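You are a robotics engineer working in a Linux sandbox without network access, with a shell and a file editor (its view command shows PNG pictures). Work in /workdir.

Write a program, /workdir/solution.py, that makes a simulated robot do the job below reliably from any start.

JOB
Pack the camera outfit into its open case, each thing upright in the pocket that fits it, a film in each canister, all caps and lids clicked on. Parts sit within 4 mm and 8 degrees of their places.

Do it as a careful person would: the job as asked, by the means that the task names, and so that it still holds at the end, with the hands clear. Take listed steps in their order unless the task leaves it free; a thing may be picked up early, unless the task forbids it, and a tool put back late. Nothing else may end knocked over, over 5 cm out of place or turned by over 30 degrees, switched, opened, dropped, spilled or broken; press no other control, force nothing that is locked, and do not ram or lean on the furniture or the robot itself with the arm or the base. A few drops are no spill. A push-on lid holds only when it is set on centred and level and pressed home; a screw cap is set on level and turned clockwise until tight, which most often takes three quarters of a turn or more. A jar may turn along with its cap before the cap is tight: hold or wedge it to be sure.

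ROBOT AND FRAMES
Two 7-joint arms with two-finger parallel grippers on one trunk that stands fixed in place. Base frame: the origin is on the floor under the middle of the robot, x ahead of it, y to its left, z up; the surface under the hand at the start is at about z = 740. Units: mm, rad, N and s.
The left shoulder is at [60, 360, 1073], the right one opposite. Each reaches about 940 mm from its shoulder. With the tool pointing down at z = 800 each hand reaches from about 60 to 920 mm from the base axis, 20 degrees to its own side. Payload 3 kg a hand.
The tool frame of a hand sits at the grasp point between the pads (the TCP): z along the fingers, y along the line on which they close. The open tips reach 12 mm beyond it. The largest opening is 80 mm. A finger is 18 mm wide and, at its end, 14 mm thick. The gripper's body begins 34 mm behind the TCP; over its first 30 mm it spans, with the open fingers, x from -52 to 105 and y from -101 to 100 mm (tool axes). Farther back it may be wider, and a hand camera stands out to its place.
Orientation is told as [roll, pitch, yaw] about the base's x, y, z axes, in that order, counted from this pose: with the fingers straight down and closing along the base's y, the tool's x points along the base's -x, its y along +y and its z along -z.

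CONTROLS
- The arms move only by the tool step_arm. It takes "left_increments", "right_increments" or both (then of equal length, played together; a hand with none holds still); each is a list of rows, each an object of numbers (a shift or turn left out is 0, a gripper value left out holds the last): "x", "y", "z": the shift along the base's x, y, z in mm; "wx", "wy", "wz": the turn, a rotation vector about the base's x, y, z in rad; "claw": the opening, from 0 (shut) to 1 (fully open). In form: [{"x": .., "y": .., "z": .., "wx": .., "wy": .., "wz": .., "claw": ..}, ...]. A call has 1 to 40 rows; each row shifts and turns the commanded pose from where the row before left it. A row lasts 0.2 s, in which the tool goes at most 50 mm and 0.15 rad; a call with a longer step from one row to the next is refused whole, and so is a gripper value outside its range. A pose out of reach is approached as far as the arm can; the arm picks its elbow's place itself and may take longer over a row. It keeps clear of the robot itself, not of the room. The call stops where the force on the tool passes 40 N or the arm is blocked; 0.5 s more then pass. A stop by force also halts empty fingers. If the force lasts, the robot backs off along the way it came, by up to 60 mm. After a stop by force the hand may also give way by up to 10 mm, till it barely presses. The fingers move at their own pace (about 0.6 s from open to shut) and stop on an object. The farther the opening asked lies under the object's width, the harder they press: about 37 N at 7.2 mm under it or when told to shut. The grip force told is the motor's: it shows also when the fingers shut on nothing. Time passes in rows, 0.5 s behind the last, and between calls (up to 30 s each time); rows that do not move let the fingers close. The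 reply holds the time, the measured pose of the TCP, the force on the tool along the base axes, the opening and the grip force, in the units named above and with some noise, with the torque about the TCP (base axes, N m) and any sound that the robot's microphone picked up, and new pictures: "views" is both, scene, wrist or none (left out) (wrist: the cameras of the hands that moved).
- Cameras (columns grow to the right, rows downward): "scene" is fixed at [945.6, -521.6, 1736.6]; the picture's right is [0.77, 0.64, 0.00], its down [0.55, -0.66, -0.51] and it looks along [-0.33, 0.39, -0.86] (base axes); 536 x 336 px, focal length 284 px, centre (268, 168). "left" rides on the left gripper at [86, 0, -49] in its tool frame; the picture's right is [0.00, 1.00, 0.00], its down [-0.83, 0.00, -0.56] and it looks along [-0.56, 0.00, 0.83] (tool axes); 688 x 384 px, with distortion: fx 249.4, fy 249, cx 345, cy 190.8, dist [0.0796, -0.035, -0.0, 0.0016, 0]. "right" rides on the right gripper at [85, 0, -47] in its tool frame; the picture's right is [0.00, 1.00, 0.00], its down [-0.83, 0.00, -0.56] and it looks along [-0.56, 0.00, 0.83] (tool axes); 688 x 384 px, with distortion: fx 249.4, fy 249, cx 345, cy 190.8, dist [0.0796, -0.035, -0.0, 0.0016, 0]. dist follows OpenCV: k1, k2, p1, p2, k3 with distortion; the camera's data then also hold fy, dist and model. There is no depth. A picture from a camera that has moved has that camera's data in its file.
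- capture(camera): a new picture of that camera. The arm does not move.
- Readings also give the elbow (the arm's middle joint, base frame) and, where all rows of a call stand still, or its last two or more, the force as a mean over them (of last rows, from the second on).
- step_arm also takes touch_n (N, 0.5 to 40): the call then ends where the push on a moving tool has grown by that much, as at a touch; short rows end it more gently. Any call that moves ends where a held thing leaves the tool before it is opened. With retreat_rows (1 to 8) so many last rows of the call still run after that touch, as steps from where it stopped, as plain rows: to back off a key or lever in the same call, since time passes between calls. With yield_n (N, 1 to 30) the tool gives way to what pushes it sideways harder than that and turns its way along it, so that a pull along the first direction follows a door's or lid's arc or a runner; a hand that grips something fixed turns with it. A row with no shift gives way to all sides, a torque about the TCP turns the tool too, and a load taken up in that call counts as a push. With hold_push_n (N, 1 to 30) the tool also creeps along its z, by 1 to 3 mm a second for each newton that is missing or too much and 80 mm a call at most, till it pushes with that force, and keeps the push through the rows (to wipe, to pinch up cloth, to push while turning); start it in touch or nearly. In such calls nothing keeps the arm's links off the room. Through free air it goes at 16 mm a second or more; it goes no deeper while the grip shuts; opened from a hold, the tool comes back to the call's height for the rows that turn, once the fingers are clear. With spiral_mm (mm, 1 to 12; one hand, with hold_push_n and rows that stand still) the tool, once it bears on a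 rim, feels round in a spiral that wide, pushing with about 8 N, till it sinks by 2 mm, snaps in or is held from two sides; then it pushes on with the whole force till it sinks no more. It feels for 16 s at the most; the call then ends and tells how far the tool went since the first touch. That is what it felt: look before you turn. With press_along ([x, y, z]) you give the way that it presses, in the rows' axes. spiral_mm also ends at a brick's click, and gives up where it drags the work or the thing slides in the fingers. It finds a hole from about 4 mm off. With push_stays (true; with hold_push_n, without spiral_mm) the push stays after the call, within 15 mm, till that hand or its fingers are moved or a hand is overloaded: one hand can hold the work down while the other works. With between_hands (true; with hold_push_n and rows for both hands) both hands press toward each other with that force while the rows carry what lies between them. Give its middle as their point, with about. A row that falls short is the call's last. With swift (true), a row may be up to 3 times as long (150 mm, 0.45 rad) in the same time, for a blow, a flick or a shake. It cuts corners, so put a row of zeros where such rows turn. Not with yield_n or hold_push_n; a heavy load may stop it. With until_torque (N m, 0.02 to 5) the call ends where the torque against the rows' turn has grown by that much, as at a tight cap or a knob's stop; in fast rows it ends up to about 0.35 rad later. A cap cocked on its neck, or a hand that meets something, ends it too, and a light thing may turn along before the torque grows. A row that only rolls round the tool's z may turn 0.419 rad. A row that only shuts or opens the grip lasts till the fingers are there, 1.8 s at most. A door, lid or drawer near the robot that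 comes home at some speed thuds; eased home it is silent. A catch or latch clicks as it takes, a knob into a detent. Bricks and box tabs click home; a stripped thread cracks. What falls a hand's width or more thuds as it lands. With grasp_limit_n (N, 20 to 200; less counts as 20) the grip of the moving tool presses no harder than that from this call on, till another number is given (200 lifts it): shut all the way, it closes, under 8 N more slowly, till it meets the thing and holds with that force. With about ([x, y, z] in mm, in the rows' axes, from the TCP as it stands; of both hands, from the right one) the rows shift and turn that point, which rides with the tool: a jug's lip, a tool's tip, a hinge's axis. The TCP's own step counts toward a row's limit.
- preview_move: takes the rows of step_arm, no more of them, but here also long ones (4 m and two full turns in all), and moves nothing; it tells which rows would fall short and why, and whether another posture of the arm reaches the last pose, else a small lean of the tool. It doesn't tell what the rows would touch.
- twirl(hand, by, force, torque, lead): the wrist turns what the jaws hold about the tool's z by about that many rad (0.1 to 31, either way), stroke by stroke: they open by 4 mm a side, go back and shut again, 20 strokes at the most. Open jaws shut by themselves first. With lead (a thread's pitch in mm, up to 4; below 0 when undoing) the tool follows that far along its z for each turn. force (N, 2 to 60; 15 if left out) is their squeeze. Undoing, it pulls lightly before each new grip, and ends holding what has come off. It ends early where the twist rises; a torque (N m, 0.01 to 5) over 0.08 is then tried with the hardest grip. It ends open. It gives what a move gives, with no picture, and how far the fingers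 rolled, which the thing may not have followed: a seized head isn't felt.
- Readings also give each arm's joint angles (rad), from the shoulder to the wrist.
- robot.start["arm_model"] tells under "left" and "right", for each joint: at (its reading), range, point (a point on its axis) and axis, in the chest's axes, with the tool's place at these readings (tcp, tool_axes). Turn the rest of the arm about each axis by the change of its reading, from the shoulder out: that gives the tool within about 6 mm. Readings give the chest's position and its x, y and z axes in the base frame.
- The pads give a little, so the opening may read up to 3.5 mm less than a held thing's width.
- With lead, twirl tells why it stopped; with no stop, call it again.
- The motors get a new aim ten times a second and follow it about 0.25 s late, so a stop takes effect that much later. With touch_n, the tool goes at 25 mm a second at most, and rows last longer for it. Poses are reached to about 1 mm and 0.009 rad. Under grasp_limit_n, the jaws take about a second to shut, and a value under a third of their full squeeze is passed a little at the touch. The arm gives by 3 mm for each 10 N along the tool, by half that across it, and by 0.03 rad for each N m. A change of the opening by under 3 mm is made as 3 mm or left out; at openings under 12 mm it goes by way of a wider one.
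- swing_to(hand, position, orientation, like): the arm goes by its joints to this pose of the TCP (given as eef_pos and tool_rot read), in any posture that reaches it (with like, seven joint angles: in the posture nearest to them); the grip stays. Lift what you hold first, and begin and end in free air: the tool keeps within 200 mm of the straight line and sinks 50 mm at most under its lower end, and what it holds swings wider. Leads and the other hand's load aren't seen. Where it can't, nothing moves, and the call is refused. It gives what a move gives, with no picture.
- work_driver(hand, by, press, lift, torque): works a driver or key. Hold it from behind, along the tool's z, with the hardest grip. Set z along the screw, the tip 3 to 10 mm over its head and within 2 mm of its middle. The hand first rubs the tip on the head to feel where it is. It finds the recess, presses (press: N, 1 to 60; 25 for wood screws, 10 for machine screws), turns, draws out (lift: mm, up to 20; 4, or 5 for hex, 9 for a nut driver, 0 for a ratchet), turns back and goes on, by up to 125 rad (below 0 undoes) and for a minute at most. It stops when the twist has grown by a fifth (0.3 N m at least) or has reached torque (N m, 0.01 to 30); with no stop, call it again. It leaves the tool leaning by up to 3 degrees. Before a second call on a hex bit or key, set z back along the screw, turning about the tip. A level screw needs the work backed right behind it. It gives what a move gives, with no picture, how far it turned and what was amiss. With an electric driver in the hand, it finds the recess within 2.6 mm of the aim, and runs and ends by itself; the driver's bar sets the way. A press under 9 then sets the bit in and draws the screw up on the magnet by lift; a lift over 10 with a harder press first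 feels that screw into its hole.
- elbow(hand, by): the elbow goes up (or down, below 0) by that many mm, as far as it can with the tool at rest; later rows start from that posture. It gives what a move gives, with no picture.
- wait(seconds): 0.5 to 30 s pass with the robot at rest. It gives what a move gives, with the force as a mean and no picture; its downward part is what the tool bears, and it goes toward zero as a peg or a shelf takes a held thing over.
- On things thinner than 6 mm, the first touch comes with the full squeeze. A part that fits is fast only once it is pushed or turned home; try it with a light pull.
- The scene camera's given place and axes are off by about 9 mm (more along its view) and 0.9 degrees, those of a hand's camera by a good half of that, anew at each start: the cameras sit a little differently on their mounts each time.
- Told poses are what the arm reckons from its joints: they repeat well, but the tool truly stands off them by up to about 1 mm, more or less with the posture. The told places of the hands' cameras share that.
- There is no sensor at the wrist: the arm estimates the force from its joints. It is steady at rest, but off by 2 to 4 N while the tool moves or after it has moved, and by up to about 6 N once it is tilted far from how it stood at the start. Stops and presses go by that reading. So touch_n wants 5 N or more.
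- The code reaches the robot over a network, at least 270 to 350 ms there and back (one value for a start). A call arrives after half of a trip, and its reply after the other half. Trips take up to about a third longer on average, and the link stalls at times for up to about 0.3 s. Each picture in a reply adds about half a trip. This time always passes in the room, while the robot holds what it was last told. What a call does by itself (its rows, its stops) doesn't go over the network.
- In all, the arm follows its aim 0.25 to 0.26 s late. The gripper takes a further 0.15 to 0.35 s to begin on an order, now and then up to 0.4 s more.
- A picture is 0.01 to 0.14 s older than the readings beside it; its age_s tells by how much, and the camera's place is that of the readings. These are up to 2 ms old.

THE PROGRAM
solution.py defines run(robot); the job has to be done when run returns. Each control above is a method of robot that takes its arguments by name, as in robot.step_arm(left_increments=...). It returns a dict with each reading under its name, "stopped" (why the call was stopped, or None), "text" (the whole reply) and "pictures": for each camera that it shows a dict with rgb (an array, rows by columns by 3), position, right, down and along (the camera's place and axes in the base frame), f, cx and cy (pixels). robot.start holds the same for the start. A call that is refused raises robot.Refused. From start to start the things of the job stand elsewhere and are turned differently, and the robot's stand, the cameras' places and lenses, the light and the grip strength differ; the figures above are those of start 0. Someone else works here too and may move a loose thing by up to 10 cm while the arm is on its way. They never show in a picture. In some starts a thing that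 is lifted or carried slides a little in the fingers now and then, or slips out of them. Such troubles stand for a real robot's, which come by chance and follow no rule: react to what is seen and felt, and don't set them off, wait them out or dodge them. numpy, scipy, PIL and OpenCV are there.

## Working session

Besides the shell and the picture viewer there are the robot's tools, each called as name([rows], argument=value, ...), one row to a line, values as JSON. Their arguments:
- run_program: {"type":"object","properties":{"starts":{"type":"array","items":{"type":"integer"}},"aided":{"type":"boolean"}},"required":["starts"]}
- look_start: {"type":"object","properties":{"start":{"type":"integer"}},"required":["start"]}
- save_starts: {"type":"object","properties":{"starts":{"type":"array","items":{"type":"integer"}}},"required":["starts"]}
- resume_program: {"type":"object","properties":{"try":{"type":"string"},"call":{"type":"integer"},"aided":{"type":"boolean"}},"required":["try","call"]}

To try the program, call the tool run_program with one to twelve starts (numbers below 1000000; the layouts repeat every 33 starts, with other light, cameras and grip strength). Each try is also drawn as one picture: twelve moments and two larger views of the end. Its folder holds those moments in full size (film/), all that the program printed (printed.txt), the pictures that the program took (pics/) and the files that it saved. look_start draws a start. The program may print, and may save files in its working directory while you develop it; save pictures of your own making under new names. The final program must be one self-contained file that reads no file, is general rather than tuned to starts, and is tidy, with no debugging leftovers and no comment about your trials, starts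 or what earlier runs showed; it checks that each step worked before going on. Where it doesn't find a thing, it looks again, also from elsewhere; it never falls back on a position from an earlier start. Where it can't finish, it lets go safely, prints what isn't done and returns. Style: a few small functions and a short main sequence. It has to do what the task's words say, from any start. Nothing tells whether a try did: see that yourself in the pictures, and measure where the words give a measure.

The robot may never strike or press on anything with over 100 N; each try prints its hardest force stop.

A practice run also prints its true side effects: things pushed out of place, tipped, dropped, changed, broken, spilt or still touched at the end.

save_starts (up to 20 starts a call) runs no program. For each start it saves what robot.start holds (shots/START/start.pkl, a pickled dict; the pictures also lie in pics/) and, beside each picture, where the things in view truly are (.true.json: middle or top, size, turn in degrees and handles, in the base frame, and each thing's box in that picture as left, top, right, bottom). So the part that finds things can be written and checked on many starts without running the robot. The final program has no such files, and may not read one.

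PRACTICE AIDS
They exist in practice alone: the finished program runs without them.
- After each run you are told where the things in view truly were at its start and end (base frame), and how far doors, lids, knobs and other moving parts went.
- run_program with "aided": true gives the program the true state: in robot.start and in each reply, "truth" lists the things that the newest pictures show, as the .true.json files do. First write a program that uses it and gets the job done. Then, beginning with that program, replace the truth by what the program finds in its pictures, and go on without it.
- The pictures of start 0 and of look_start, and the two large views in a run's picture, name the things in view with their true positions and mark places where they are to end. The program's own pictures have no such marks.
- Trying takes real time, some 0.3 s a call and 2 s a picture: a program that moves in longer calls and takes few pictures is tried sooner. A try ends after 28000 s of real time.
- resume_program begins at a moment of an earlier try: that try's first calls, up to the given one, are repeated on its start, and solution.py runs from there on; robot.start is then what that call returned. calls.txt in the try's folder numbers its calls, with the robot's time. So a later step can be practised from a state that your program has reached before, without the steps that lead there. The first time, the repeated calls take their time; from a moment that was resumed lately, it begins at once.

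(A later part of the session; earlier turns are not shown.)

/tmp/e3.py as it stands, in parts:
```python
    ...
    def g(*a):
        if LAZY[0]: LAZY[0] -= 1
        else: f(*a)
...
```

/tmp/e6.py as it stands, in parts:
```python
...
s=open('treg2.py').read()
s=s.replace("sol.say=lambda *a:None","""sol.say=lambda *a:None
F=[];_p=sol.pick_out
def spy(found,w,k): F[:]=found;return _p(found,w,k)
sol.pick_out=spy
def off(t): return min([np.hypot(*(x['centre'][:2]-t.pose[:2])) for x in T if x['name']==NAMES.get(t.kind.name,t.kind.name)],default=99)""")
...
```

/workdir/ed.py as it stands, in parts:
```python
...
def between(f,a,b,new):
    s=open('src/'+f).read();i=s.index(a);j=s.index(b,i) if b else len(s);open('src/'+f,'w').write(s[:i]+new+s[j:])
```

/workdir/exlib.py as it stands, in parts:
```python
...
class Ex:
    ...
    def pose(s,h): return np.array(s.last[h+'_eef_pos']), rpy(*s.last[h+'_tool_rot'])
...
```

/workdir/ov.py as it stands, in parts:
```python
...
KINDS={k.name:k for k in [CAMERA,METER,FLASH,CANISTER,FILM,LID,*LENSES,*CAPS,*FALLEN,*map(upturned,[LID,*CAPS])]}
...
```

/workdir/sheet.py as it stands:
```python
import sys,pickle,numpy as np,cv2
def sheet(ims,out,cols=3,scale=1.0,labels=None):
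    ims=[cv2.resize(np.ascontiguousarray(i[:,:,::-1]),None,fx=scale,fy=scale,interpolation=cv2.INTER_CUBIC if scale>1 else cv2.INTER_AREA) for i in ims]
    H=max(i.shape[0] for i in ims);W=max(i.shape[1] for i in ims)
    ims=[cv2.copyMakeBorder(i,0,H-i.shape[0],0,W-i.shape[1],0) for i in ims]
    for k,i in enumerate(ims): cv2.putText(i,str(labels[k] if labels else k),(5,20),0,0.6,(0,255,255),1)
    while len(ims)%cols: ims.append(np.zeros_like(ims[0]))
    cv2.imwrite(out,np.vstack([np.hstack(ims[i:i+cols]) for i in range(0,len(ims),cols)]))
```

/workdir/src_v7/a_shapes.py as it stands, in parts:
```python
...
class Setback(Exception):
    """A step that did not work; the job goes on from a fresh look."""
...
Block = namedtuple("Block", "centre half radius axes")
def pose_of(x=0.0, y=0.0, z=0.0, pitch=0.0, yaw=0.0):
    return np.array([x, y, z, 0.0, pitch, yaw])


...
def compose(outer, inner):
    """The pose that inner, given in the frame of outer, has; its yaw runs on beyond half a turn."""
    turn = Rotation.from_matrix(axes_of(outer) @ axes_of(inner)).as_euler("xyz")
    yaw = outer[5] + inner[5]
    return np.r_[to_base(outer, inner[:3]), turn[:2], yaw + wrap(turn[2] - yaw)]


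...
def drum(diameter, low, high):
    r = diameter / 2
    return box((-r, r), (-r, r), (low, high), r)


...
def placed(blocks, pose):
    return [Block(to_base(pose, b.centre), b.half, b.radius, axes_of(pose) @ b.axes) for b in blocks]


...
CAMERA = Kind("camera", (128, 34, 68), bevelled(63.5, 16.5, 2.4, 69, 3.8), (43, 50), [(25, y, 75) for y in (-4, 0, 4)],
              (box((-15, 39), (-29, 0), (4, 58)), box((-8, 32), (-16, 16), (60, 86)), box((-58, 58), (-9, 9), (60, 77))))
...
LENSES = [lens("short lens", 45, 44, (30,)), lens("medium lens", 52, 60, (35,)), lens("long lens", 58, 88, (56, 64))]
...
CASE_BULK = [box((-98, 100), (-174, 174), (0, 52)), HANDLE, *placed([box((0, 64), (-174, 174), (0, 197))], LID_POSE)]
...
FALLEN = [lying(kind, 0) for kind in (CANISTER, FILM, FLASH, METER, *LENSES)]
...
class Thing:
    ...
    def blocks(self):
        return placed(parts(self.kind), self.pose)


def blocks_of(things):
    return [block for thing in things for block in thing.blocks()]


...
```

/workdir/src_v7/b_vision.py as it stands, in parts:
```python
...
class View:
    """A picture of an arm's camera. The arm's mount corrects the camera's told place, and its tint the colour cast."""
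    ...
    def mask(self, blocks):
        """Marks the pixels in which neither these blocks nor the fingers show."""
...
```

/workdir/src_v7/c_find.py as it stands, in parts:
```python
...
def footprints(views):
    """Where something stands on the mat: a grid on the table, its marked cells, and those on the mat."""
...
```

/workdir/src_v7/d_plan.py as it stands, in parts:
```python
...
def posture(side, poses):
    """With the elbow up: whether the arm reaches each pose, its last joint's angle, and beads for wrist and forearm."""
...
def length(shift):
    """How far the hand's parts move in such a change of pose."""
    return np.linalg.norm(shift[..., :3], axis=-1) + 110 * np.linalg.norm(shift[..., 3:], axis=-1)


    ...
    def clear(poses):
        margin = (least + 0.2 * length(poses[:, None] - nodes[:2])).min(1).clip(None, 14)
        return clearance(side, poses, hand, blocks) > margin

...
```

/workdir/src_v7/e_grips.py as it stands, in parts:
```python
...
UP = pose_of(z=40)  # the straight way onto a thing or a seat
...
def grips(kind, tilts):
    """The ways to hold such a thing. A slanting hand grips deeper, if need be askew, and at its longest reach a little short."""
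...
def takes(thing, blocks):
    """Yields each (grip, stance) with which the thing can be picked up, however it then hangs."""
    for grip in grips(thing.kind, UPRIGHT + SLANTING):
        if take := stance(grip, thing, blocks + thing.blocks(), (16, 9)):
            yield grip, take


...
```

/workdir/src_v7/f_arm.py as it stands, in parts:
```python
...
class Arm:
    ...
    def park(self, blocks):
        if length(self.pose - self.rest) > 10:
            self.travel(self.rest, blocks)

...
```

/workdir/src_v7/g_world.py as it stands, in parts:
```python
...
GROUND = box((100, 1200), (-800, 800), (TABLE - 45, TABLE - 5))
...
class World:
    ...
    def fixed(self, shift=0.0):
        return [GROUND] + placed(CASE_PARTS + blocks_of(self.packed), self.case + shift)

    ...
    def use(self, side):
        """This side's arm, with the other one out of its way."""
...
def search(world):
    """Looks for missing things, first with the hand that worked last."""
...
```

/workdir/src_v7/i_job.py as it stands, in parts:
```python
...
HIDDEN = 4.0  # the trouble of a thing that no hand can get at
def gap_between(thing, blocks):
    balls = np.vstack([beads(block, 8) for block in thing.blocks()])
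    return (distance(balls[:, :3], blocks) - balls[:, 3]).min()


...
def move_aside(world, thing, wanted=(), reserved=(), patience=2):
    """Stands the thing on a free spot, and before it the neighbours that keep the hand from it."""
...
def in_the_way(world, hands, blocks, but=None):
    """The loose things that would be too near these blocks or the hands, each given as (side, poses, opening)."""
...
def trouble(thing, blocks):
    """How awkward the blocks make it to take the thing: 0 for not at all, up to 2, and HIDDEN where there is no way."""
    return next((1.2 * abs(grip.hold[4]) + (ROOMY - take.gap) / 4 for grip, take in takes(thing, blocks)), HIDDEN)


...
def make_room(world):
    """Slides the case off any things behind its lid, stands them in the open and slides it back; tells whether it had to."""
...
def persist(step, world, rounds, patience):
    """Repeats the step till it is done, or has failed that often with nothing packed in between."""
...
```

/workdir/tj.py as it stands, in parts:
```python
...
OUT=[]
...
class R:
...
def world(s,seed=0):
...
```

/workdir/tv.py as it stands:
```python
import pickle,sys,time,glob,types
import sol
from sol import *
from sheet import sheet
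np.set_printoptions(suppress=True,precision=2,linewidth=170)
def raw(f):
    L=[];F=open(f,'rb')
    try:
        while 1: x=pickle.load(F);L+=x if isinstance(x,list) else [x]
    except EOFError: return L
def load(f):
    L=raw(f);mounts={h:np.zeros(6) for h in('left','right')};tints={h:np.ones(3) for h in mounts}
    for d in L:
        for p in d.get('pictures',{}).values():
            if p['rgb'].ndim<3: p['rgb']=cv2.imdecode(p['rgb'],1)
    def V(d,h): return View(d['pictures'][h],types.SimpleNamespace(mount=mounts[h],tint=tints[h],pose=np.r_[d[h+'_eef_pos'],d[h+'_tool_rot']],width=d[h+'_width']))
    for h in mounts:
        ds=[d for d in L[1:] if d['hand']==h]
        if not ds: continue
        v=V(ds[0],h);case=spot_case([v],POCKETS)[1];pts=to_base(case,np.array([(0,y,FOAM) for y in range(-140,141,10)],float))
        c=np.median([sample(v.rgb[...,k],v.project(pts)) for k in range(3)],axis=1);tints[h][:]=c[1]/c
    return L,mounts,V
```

```bash
cd /workdir; cat tj.py; ls runs/029_start197 runs/029_start197/pics | head -20; ls -d runs/0[12]*_start* | awk -F'start' '{print $2%33}' | sort -n | uniq -c | awk '{printf "%s:%s ",$2,$1}'
```

```text
import sol,sys,time,traceback
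from tp import *
OUT=[]
sol.say=lambda *a:OUT.append(' '.join(map(str,a)));sol.mark=lambda *a:None
class R:
    def __init__(s):
        s.start={'text':'','stopped':None,'time_s':0}
        for h,y in(('left',520),('right',-520)): s.start.update({h+'_width':80,h+'_eef_pos':[340,y,1060],h+'_tool_rot':[0,0,0]})
def travel(self,goal,blocks):
    path=route(self.side,self.aim,goal,self.beads(),blocks)
    if path is None: raise Setback('no route %s %s %s'%(self.side,self.aim.round(2),goal.round(2)))
    self.aim=self.pose=goal.copy()
Arm.travel=travel;Arm.unwind=lambda *a:None;Arm.jaws=lambda s,o:setattr(s,'width',o)
def pick_up(w,t,g,take):
    a=w.use(g.side);a.spread(take.opening,w.blocks());a.travel(compose(take.pose,g.hold)+UP,w.blocks());w.loose.remove(t);a.kind,a.hold,a.width=t.kind,g.hold,g.width;return a
def set_down(w,a,put):
    a.travel(compose(put.pose,a.hold)+UP,w.blocks());w.loose.append(Thing(a.kind,put.pose));a.kind=None;a.width=put.opening
def insert(w,a,seat,put):
    entry=compose(put.pose,a.hold)+UP;asides=np.array([entry+pose_of(x,0,z) for z in (45,25,10) for x in (0,-45)])
    for p in asides[clearance(a.side,asides,a.beads(),w.blocks())>8][:1]: a.travel(p,w.blocks())
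    a.travel(entry,w.blocks());a.kind=None;a.width=put.opening;w.todo.remove(seat);w.packed.append(seat)
def slide(w,legs):
    for a in w.arms.values(): a.spread(20,w.blocks());a.travel(wall_hold(a.side,w.case)+UP,w.blocks());a.aim=a.pose=a.aim+sum(legs)
    w.case=w.case+sum(legs)
sol.pick_up,sol.set_down,sol.insert,sol.slide=pick_up,set_down,insert,slide
def world(s,seed=0):
    w=World(R());w.case,w.loose=layout(s);w.home=w.case;rng=np.random.default_rng(s+100*seed)
    w.mat=np.array([(x,y,740.) for x in range(230,1060,24) for y in range(-520,521,24)])
    for k in w.missing():
        while 1:
            p=pose_of(rng.uniform(400,900),w.case[1]-rng.uniform(100,550),740)
            if np.hypot(p[0]-60,p[1]+360)<860 and distance(p[None,:3]+[0,0,5],placed(CASE_BULK,w.case)+blocks_of(w.loose))[0]>62: break
        w.loose.append(Thing(k,p))
    return w
if __name__=='__main__':
  for s in map(int,sys.argv[2:]) if sys.argv[2:] else range(33):
    w=world(s);OUT.clear();t=time.time();err=''
    try:
        n=0
        while w.todo and n<40: make_room(w) or fill(w,w.todo[0]);n+=1
    except Setback as e: err='FAIL %s'%e
    print(s,'%.0fs'%(time.time()-t),'aside',sum('ASIDE' in o for o in OUT),[o[6:] for o in OUT if 'SLIDE' in o],[o[5:] for o in OUT if 'PACK camera' in o],sum('ASIDE camera' in o for o in OUT),'left',len(w.todo),err,flush=True)
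    if sys.argv[1]=='v': print('\n'.join(OUT))
runs/029_start197:
calls.txt
film
film.png
pics
printed.txt
solution.py

runs/029_start197/pics:
000_left.json
000_left.png
000_right.json
000_right.png
000_scene.json
000_scene.png
004_left.json
004_left.png
006_left.json
006_left.png
008_left.json
0:8 1:4 2:4 3:5 4:5 5:4 6:4 7:9 8:2 9:5 10:2 11:3 12:4 13:3 14:3 15:4 16:4 17:3 18:4 19:7 20:4 21:2 22:3 23:4 24:3 25:3 26:4 27:3 28:3 29:3 30:4 31:3 32:5 
```

View /workdir/runs/029_start197/film.png

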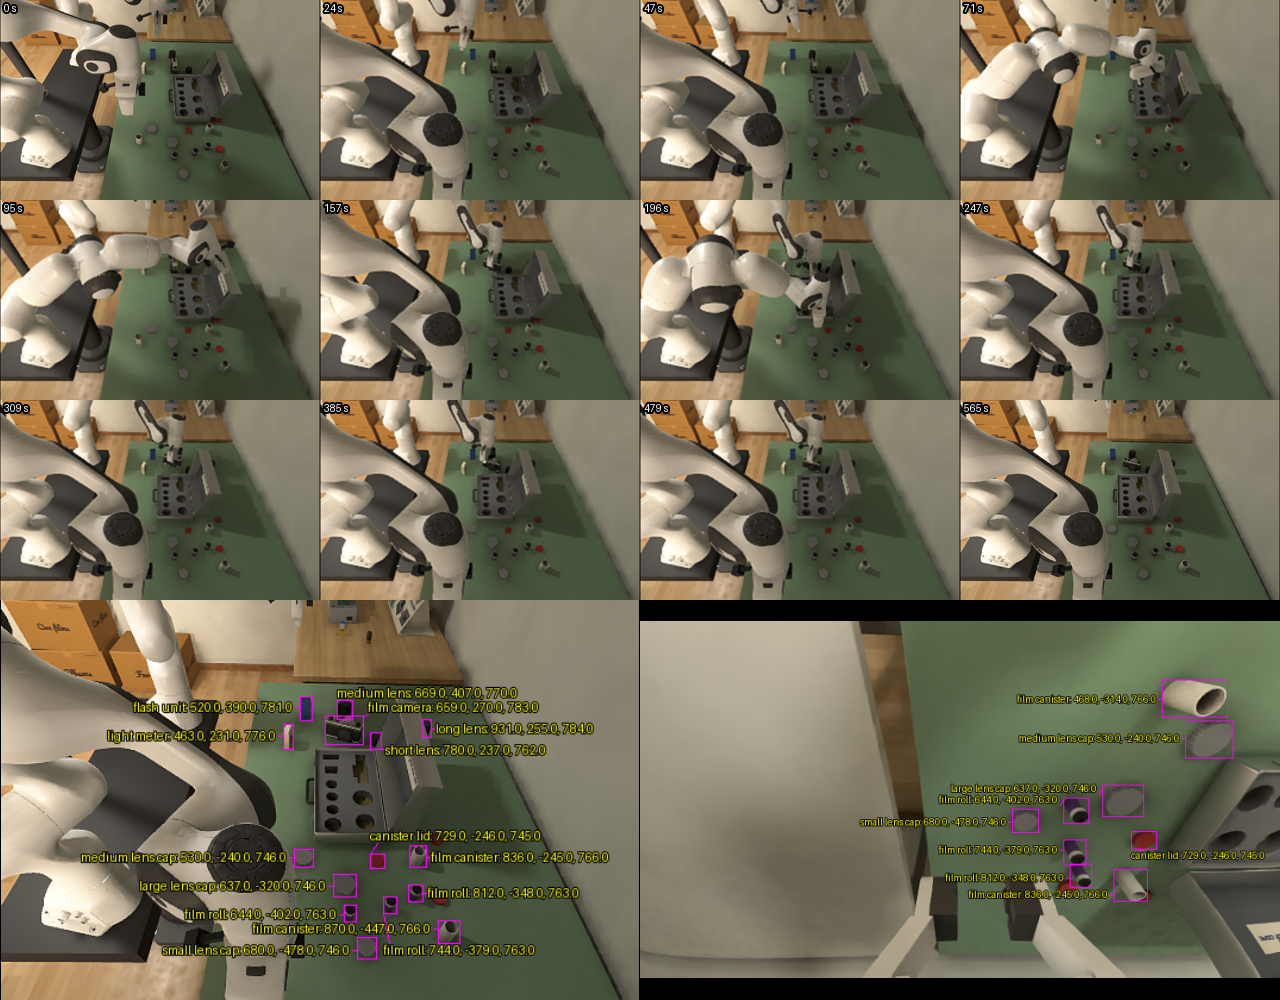

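```bash
cd /workdir && cat tp.py | head -30; sed -n 1,3p runs/029_start197/calls.txt | cut -c1-200; grep -n "increments.*increments" runs/029_start197/calls.txt | cut -c1-200; cat > tj3.py <<'EOF'
from tj import *
import json,glob
for f in sorted(glob.glob('runs/029_start197/pics/*_left.json'))[17:30]:
    d=json.load(open(f));print(f[-13:-5],np.round(d['position']),np.round(d['along'],2))
w=world(32);OUT.clear();make_room(w);print(OUT,w.case)
base=w.case.copy();t=[t for t in w.loose if t.kind is LENSES[2]][0]
for dx,dy in((0,0),(3,0),(3,3),(3,-3),(5,4)):
    w.case=base+pose_of(dx,dy)
    for name,b in(('fixed',w.fixed()),('all',w.blocks(t))):
        print(dx,dy,name,[(g.side,g.hold[[0,2,4]].round(2).tolist(),round(k.gap,1)) for g,k in takes(t,b)])
EOF
python3 tj3.py 2>&1 | sed 's/np.float64//g' | cut -c1-400
```

```text
from sol import *
import geo,pickle,time,sys
np.set_printoptions(suppress=True,precision=2,linewidth=170)
NAMES={'film camera':'camera','film canister':'canister','film roll':'film'}
KINDS=[CAMERA,METER,FLASH,CANISTER,FILM,LID,*LENSES,*CAPS]
CASES=pickle.load(open('cases.pkl','rb'))
def layout(s):
    out=[]
    for t in geo.truth(s):
        n=NAMES.get(t['name'],t['name']);k=[k for k in KINDS if k.name==n]
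        if not k: continue
        k=k[0];c=t['centre'];p=pose_of(c[0],c[1],740,yaw=np.radians(t['yaw']))
        if k is CAMERA: p[:3]=to_base(p,np.array([0,6.,0]))
        if not any(o.kind is k and np.linalg.norm(o.pose[:2]-p[:2])<3 for o in out): out.append(Thing(k,p))
    cx,cy,_=CASES[s];cx={1:706,32:757}.get(s,656);cy=min((-115,-15,35,85,135),key=lambda v:abs(v-cy))
    return pose_of(cx,cy,740),out
if __name__=='__main__':
  T=[box((100,1200),(-800,800),(700,735))]
  for s in map(int,sys.argv[1:]) if sys.argv[1:] else range(33):
    case,things=layout(s);t0=time.time();res=[]
    for t in things:
        ok=None
        for name,B in (('',placed(CASE_PARTS,case)+T+blocks_of(things)),('N',placed(CASE_PARTS,case)+T+t.blocks())):
          for g in grips(t.kind,(0,.15,-.15,.3,-.3,.45,.6,.7,.8)):
            st=stance(g,t,B,(16,9) if is_round(t.kind) else (16,9,32),(0,) if is_round(t.kind) else (0,.25,-.25,.5,-.5))
            if st.gap>TIGHT: ok=(g,st);break
          if ok: break
        if not ok: res.append('BLOCKED %s %s'%(t.kind.name,(t.pose-case)[:2].round()))
        elif name or ok[0].tilt>.35: res.append('%s%s:%.2f'%(name,t.kind.name,ok[0].tilt))
    print(s,len(things),'%.0fs'%(time.time()-t0),res,flush=True)
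1 3.3 s step_arm
2 5.5 s step_arm
3 5.8 s capture
097_left [584. 296. 890.] [ 0.53 -0.19 -0.83]
106_left [671. 158. 885.] [ 0.56 -0.01 -0.83]
124_left [570. 158. 886.] [ 0.56  0.   -0.83]
132_left [586. 297. 891.] [ 0.53 -0.19 -0.83]
138_left [585. 297. 891.] [ 0.53 -0.19 -0.83]
143_left [584. 296. 891.] [ 0.53 -0.19 -0.83]
148_left [586. 296. 891.] [ 0.53 -0.19 -0.83]
153_left [586. 297. 890.] [ 0.53 -0.2  -0.83]
159_left [584. 297. 892.] [ 0.53 -0.19 -0.83]
163_left [584. 297. 891.] [ 0.53 -0.19 -0.83]
169_left [584. 296. 891.] [ 0.53 -0.19 -0.83]
174_left [584. 296. 890.] [ 0.53 -0.2  -0.83]
179_left [584. 296. 890.] [ 0.53 -0.19 -0.83]
["SLIDE ['long lens'] [-180.  -70.]", 'ASIDE camera [677. 253.] [662. 272.] left 0.0 6.0', 'ASIDE medium lens cap [ 530. -240.] [ 542. -376.] right 0.0 6.0'] [577. -85. 740.   0.   0.   0.]
0 0 fixed [('left', [6.0, 66.82, 0.8], (4.8))]
0 0 all [('left', [6.0, 66.82, 0.8], (4.8))]
3 0 fixed [('left', [6.0, 66.82, 0.8], (4.8))]
3 0 all [('left', [6.0, 66.82, 0.8], (4.8))]
3 3 fixed [('left', [6.0, 66.82, 0.8], (4.8))]
3 3 all [('left', [6.0, 66.82, 0.8], (4.8))]
3 -3 fixed [('left', [6.0, 66.82, 0.8], (4.8))]
3 -3 all [('left', [6.0, 66.82, 0.8], (4.8))]
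5 4 fixed [('left', [6.0, 66.82, 0.8], (4.8))]
5 4 all [('left', [6.0, 66.82, 0.8], (4.8))]
```

```bash
cd /workdir && cat > tj3.py <<'EOF'
from tj import *
w=world(32);t=[t for t in w.loose if t.kind is LENSES[2]][0];c=[t for t in w.loose if t.kind is CAMERA][0]
c.pose=pose_of(660,276,740,yaw=np.radians(-20));w.case=pose_of(657,-15,740)
for name,b in(('ground',[GROUND]),('fixed',w.fixed()),('all',w.blocks(t))):
    print(name,[(g.side,g.hold[[0,2,4]].round(2).tolist(),round(k.gap,1),round(k.pose[5],2)) for g,k in takes(t,b)])
for g,k in takes(t,w.fixed()):
    print([x.kind.name for x in in_the_way(w,[(g.side,compose(k.pose,g.hold)+UP*[[0],[.5],[1]],k.opening)],[],t)])
OUT.clear()
try: make_room(w)
except Setback as e: print(e)
print(OUT)
EOF
python3 tj3.py 2>&1 | sed 's/np.float64//g' | cut -c1-600
```

```text
ground [('left', [6.0, 66.82, 0.8], (4.8), (-2.54))]
fixed [('left', [6.0, 66.82, 0.8], (4.8), (-3.34))]
all []
['camera']
found no way to move the long lens
["SLIDE ['long lens'] [100.   0.]", 'ASIDE camera [660. 276.] [662. 272.] left 0.0 6.0', 'ASIDE camera [662. 272.] [662. 272.] left 0.0 6.0']
```

```bash
cd /workdir && python3 - <<'EOF'
from ed import *
between('i_job.py','    crowds = [in_the_way','def in_the_way','''    crowd, room = hindrance(world, thing)
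    if not (patience and crowd):
        raise Setback(f"found no way to move the {thing.kind.name}")
    for other in crowd:
        if other in world.loose:
            move_aside(world, other, (), [*reserved, *room], patience - 1)
    return move_aside(world, thing, wanted, reserved, patience - 1)


def hindrance(world, thing):
    """The fewest neighbours that bar a way of taking the thing, and the room that the arm needs for that way."""
    options = []
    for grip, take in takes(thing, world.fixed()):
        poses = compose(take.pose, grip.hold) + UP * [[0], [0.5], [1]]
        if crowd := in_the_way(world, [(grip.side, poses, take.opening)], [], thing):
            links = [Block(link[:3], np.full(3, link[3]), link[3], np.eye(3)) for link in posture(grip.side, poses)[2][0]]
            options.append((crowd, links + placed([drum(200, -12, 160), drum(92, 100, 290)], poses[0])))
    return min(options, key=lambda option: len(option[0]), default=([], []))


''')
EOF
sh build.sh; python3 tj3.py 2>&1 | tail -2 | cut -c1-400; cat > tmat.py <<'EOF'
import sys,glob,re,time
from ov import *
from tj import R
sol.say=lambda *a:None
M={};S={}
for f in sorted(glob.glob('runs/02[1-8]*/log.pkl')):
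    lay=int(f.split('start')[1].split('/')[0])%33
    tr=open(f[:-7]+'trace.txt').read()
    if lay in M or "missing []" not in re.search('\nstock.*',tr)[0]: continue
    n=int(re.findall(r' log (\d+)',tr.split('\nstock')[0])[-1]);L=raw(f);e=L[n+1]['extra'];views=[]
    if 'loose' not in e or len(e['loose'])!=18: continue
    for d in L[1:n+1]:
        h=d['hand'];p=d['pictures'][h];p['rgb']=cv2.imdecode(p['rgb'],1)
        views.append(View(p,types.SimpleNamespace(mount=e['mounts'][h],tint=e['tints'][h],pose=np.r_[d[h+'_eef_pos'],d[h+'_tool_rot']],width=d[h+'_width'])).mask(placed(CASE_BULK,e['case'])))
    grid,marked,on=footprints(views);mat=grid[::8,::8][ndimage.binary_erosion(on,iterations=25)[::8,::8]]
    M[lay]=(e['case'],e['loose'],mat);print(lay,e['case'][:2].round(),mat.min(0)[:2],mat.max(0)[:2],end='; ',flush=True)
pickle.dump(M,open('layouts.pkl','wb'));print(len(M),set(range(33))-set(M))
EOF
timeout 550 python3 tmat.py
```

```text
['camera']
["SLIDE ['long lens'] [100.   0.]", 'ASIDE camera [660. 276.] [566. 272.] left 0.0 6.0', 'ASIDE long lens [931. 255.] [806. 344.] left 0.8 4.8']
24 [657. -15.] [ 324. -564.] [1020.  540.]; 27 [ 657. -115.] [ 324. -660.] [1020.  444.]; 28 [ 657. -114.] [ 324. -660.] [1020.  444.]; 29 [657. -14.] [ 324. -564.] [1020.  540.]; 30 [657.  85.] [ 324. -468.] [1020.  636.]; 31 [657.  85.] [ 324. -468.] [1020.  636.]; 5 [656.  85.] [ 324. -468.] [1020.  636.]; 14 [657. -15.] [ 324. -564.] [1020.  540.]; 1 [707. 135.] [ 372. -420.] [1044.  684.]; 2 [657.  85.] [ 324. -468.] [1020.  636.]; 4 [657.  85.] [ 324. -468.] [1020.  636.]; 7 [657.  85.] [ 324. -468.] [1020.  636.]; 8 [657.  85.] [ 324. -468.] [1020.  636.]; 9 [657.  85.] [ 324. -468.] [1020.  636.]; 15 [657. -15.] [ 324. -564.] [1020.  540.]; 16 [657.  84.] [ 324. -468.]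 [1020.  636.]; 32 [757. -15.] [ 420. -564.] [1044.  540.]; 6 [657.  35.] [ 324. -516.] [1020.  588.]; 10 [657.  84.] [ 324. -468.] [1020.  636.]; 11 [658. 135.] [ 324. -420.] [1020.  684.]; 12 [657.  35.] [ 324. -516.] [1020.  588.]; 17 [657. -15.] [ 324. -564.] [1020.  540.]; 18 [656.  85.] [ 324. -468.] [1020.  636.]; 19 [657. 135.] [ 324. -420.] [1020.  684.]; 20 [656.  35.] [ 324. -516.] [1020.  588.]; 22 [657. -15.] [ 324. -564.] [1020.  540.]; 23 [657. 135.] [ 324. -420.] [1020.  684.]; 0 [657. -15.] [ 324. -564.] [1020.  540.]; 13 [656.  85.] [ 324. -468.] [1020.  636.]; 21 [ 657. -115.] [ 324. -660.] [1020.  444.]; 25 [657. -15.] [ 324. -564.] [1020.  540.]; 26 [657.  85.] [ 324. -468.] [1020.  636.]; 32 {3}
```

```bash
cd /workdir && cat > tmc.py <<'EOF'
# planner under noise, moved things and drops: tmc.py v|q seeds...
from tj import *
import tj
from ov import KINDS as KN
LAY=pickle.load(open('layouts.pkl','rb'));R.Refused=KeyError;S={}
def noise(s,a=0.0): return pose_of(*S['rng'].normal(0,s,2),yaw=S['rng'].normal(0,a))
def elsewhere(w,t,kind,lo,hi,gap):
    rng=S['rng']
    for _ in range(200):
        a=rng.uniform(0,7);n=Thing(kind,t.pose+pose_of(*rng.uniform(lo,hi)*np.array([np.cos(a),np.sin(a)]),yaw=rng.uniform(-3,3)*(kind is not t.kind)))
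        if gap_between(n,placed(CASE_BULK,w.case)+blocks_of(w.loose))>gap: return n
    return t
def pick_up(w,t,g,take):
    a=tj.pick_up(w,t,g,take);S['n']+=1;rng=S['rng'];a.reply=dict(a.reply,time_s=S['n'])
    if S['n']==S['move']: a.kind=None;w.loose.append(elsewhere(w,t,t.kind,50,100,15));raise Setback('(moved %s %s)'%(t.kind.name,w.loose[-1].pose[:2].round()))
    if rng.random()<S['slip']:
        a.kind=None;f=[k for k in FALLEN if k.upright is t.kind];k=f[rng.integers(len(f))] if f and rng.random()<.4 else t.kind
        w.loose.append(elsewhere(w,t,k,0,90,1));raise Setback('(slip %s %s)'%(k.name,w.loose[-1].pose[:2].round()))
    return a
def set_down(w,a,put): w.use(a.side);tj.set_down(w,a,put._replace(pose=put.pose+noise(1.2,.015)))
def slide(w,legs): tj.slide(w,legs);w.case=w.case+noise(1.5,.004)
def hand_over(w,g):
    t=next(a for a in w.arms.values() if a is not g)
    for a in(g,t): a.park(w.blocks())
    k=g.kind.upright;gr=[x for x in grips(k,[0]) if x.width==g.kind.size[1]][-1];g.kind=None;t.kind,t.hold,t.width=k,gr.hold,gr.width
sol.pick_up,sol.set_down,sol.slide,sol.hand_over,sol.come_clear=pick_up,set_down,slide,hand_over,lambda w:None
sol.print=lambda *a:OUT.append('SB '+str(a[1]))
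def make(seed):
    rng=S['rng']=np.random.default_rng(seed);s=seed%33;S.update(n=0,move=rng.integers(1,14),slip=0.1*(rng.random()<.6))
    if s in LAY:
        w=World(R());w.case,loose,w.mat=LAY[s];w.loose=[Thing(KN[n],p) for n,p in loose]
    else: w=world(s);w.mat=LAY[5][2]+[0,w.case[1]-85,0]
    for t in w.loose: t.pose=t.pose+noise(.7,.005)
    w.case=w.home=w.case+noise(.5,.002);OUT.clear();return w
if __name__=='__main__':
  for seed in map(int,sys.argv[2:]):
    w=make(seed);t=time.time()
    try: persist(work,w,80,8)
    except Exception: OUT.append('SB CRASH '+traceback.format_exc()[-400:])
    bad=bool(w.todo) or length(w.case-w.home)>25
    sb=Counter(o[3:] for o in OUT if o[:2]=='SB' and (bad or o[3]!='('))
    far=[(t.kind.name,round(np.hypot(t.pose[0]-60,abs(t.pose[1])-360))) for t in w.loose if trouble(t,[GROUND])==HIDDEN]
    print(seed,seed%33,'%.0fs'%(time.time()-t),'aside',sum('ASIDE' in o for o in OUT),'slides',sum('SLIDE' in o for o in OUT),'FAIL %d far %s'%(len(w.todo),far) if bad else 'ok',dict(sb) or '',flush=True)
    if bad: pickle.dump((w.case,w.home,[(t.kind.name,t.pose) for t in w.loose],[(s.kind.name,s.pose) for s in w.packed],[(h,a.kind and a.kind.name,a.hold,a.aim,a.width) for h,a in w.arms.items()]),open('mc/%d.pkl'%seed,'wb'));open('mc/%d.txt'%seed,'w').write('\n'.join(OUT))
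    if sys.argv[1]=='v': print('\n'.join(OUT))
EOF
mkdir -p mc; export OMP_NUM_THREADS=1 OPENBLAS_NUM_THREADS=1; timeout 200 python3 tmc.py q 32 65 | cut -c1-300
```

```text
32 32 34s aside 7 slides 4 ok 
65 32 33s aside 6 slides 3 FAIL 1 far [('canister lid', 916)] {'(moved canister lid [ 969. -245.])': 1, 'found no way to move the canister lid': 15, '(slip camera [741. 439.])': 1}
```

```bash
cd /workdir && python3 - <<'EOF'
import json,glob,numpy as np,cv2
from sheet import sheet
out=[];lab=[]
for r in(204,205):
    for f in sorted(glob.glob('runs/029_start%d/pics/*.json'%r)):
        d=json.load(open(f));p=np.array(d['position'])
        if 'scene' not in f and np.linalg.norm(p-[500,0,990])<190 and int(f.split('/')[-1][:3])>90 and abs(d['right'][2])>0.3:
            print(f,p.round(),np.round(d['along'],2));out.append(cv2.imread(f[:-4]+'png')[...,::-1]);lab.append(f[9:-5])
sheet(out,'view/a.png',3,.7,lab)
EOF
```

```text
Traceback (most recent call last):
  File "<stdin>", line 9, in <module>
  File "/workdir/sheet.py", line 4, in sheet
    H=max(i.shape[0] for i in ims);W=max(i.shape[1] for i in ims)
ValueError: max() iterable argument is empty
```

View /workdir/view/a.png

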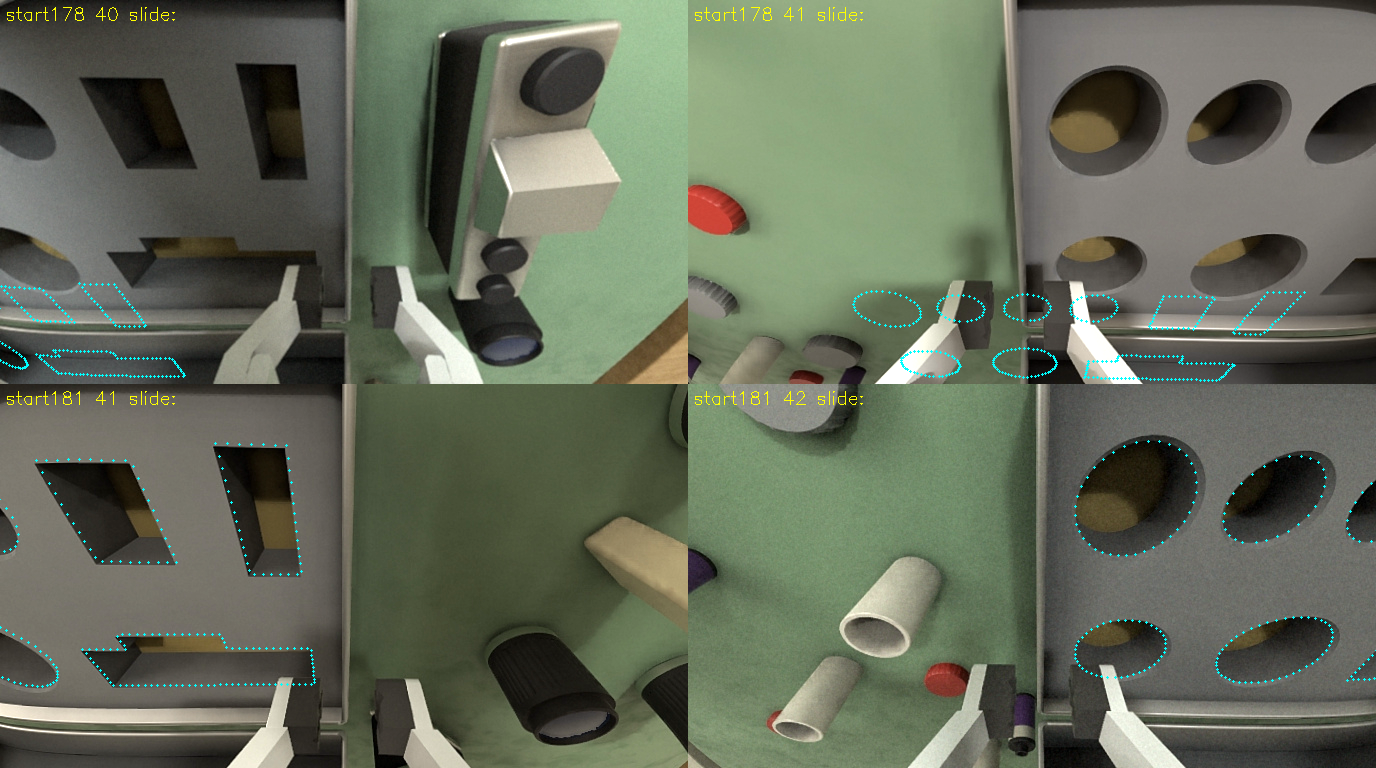

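```bash
cd /workdir && ls && cat tmc.py && nproc && ls mc | head
```

```text
ba.py
build.sh
cases.pkl
cases.py
collect.py
dev.sh
dev_collect.py
dev_head.py
dev_run.py
dev_x.py
dev_y.py
ed.py
exlib.py
exp1.py
final.sh
geo.py
hs.py
kin.py
layouts.pkl
log.pkl
mc
mont.py
o1.txt
o2.txt
ov.py
pics
reach.py
rect.py
runs
sheet.py
shots
sol.py
solution.py
src
src_v1
src_v2
src_v3
src_v4
src_v5
src_v6
src_v7
start0
survey.py
t1.py
t2.py
tb.py
tbase.py
tc.py
tc2.py
tc3.py
tc4.py
tc5.py
tc6.py
tc7.py
tcam.py
td.py
tf.py
tg.py
th.py
thold.py
tj.out
tj.py
tj2.py
tj3.py
tk.py
tl.py
tlid.py
tm.py
tmat.py
tmc.py
tn.py
to.py
tp.py
tq.py
tq1.py
tr.py
trace.txt
treg.py
treg2.py
treg3.py
treg4.py
ts.py
tslip.py
tt.py
ttrack.py
ttrack2.py
tv.py
tw.py
view
x_a.npy
# planner under noise, moved things and drops: tmc.py v|q seeds...
from tj import *
import tj
from ov import KINDS as KN
LAY=pickle.load(open('layouts.pkl','rb'));R.Refused=KeyError;S={}
def noise(s,a=0.0): return pose_of(*S['rng'].normal(0,s,2),yaw=S['rng'].normal(0,a))
def elsewhere(w,t,kind,lo,hi,gap):
    rng=S['rng']
    for _ in range(200):
        a=rng.uniform(0,7);n=Thing(kind,t.pose+pose_of(*rng.uniform(lo,hi)*np.array([np.cos(a),np.sin(a)]),yaw=rng.uniform(-3,3)*(kind is not t.kind)))
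        if gap_between(n,placed(CASE_BULK,w.case)+blocks_of(w.loose))>gap: return n
    return t
def pick_up(w,t,g,take):
    a=tj.pick_up(w,t,g,take);S['n']+=1;rng=S['rng'];a.reply=dict(a.reply,time_s=S['n'])
    if S['n']==S['move']: a.kind=None;w.loose.append(elsewhere(w,t,t.kind,50,100,15));raise Setback('(moved %s %s)'%(t.kind.name,w.loose[-1].pose[:2].round()))
    if rng.random()<S['slip']:
        a.kind=None;f=[k for k in FALLEN if k.upright is t.kind];k=f[rng.integers(len(f))] if f and rng.random()<.4 else t.kind
        w.loose.append(elsewhere(w,t,k,0,90,1));raise Setback('(slip %s %s)'%(k.name,w.loose[-1].pose[:2].round()))
    return a
def set_down(w,a,put): w.use(a.side);tj.set_down(w,a,put._replace(pose=put.pose+noise(1.2,.015)))
def slide(w,legs): tj.slide(w,legs);w.case=w.case+noise(1.5,.004)
def hand_over(w,g):
    t=next(a for a in w.arms.values() if a is not g)
    for a in(g,t): a.park(w.blocks())
    k=g.kind.upright;gr=[x for x in grips(k,[0]) if x.width==g.kind.size[1]][-1];g.kind=None;t.kind,t.hold,t.width=k,gr.hold,gr.width
sol.pick_up,sol.set_down,sol.slide,sol.hand_over,sol.come_clear=pick_up,set_down,slide,hand_over,lambda w:None
sol.print=lambda *a:OUT.append('SB '+str(a[1]))
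def make(seed):
    rng=S['rng']=np.random.default_rng(seed);s=seed%33;S.update(n=0,move=rng.integers(1,14),slip=0.1*(rng.random()<.6))
    if s in LAY:
        w=World(R());w.case,loose,w.mat=LAY[s];w.loose=[Thing(KN[n],p) for n,p in loose]
    else: w=world(s);w.mat=LAY[5][2]+[0,w.case[1]-85,0]
    for t in w.loose: t.pose=t.pose+noise(.7,.005)
    w.case=w.home=w.case+noise(.5,.002);OUT.clear();return w
if __name__=='__main__':
  for seed in map(int,sys.argv[2:]):
    w=make(seed);t=time.time()
    try: persist(work,w,80,8)
    except Exception: OUT.append('SB CRASH '+traceback.format_exc()[-400:])
    bad=bool(w.todo) or length(w.case-w.home)>25
    sb=Counter(o[3:] for o in OUT if o[:2]=='SB' and (bad or o[3]!='('))
    far=[(t.kind.name,round(np.hypot(t.pose[0]-60,abs(t.pose[1])-360))) for t in w.loose if trouble(t,[GROUND])==HIDDEN]
    print(seed,seed%33,'%.0fs'%(time.time()-t),'aside',sum('ASIDE' in o for o in OUT),'slides',sum('SLIDE' in o for o in OUT),'FAIL %d far %s'%(len(w.todo),far) if bad else 'ok',dict(sb) or '',flush=True)
    if bad: pickle.dump((w.case,w.home,[(t.kind.name,t.pose) for t in w.loose],[(s.kind.name,s.pose) for s in w.packed],[(h,a.kind and a.kind.name,a.hold,a.aim,a.width) for h,a in w.arms.items()]),open('mc/%d.pkl'%seed,'wb'));open('mc/%d.txt'%seed,'w').write('\n'.join(OUT))
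    if sys.argv[1]=='v': print('\n'.join(OUT))
2
65.pkl
65.txt
```

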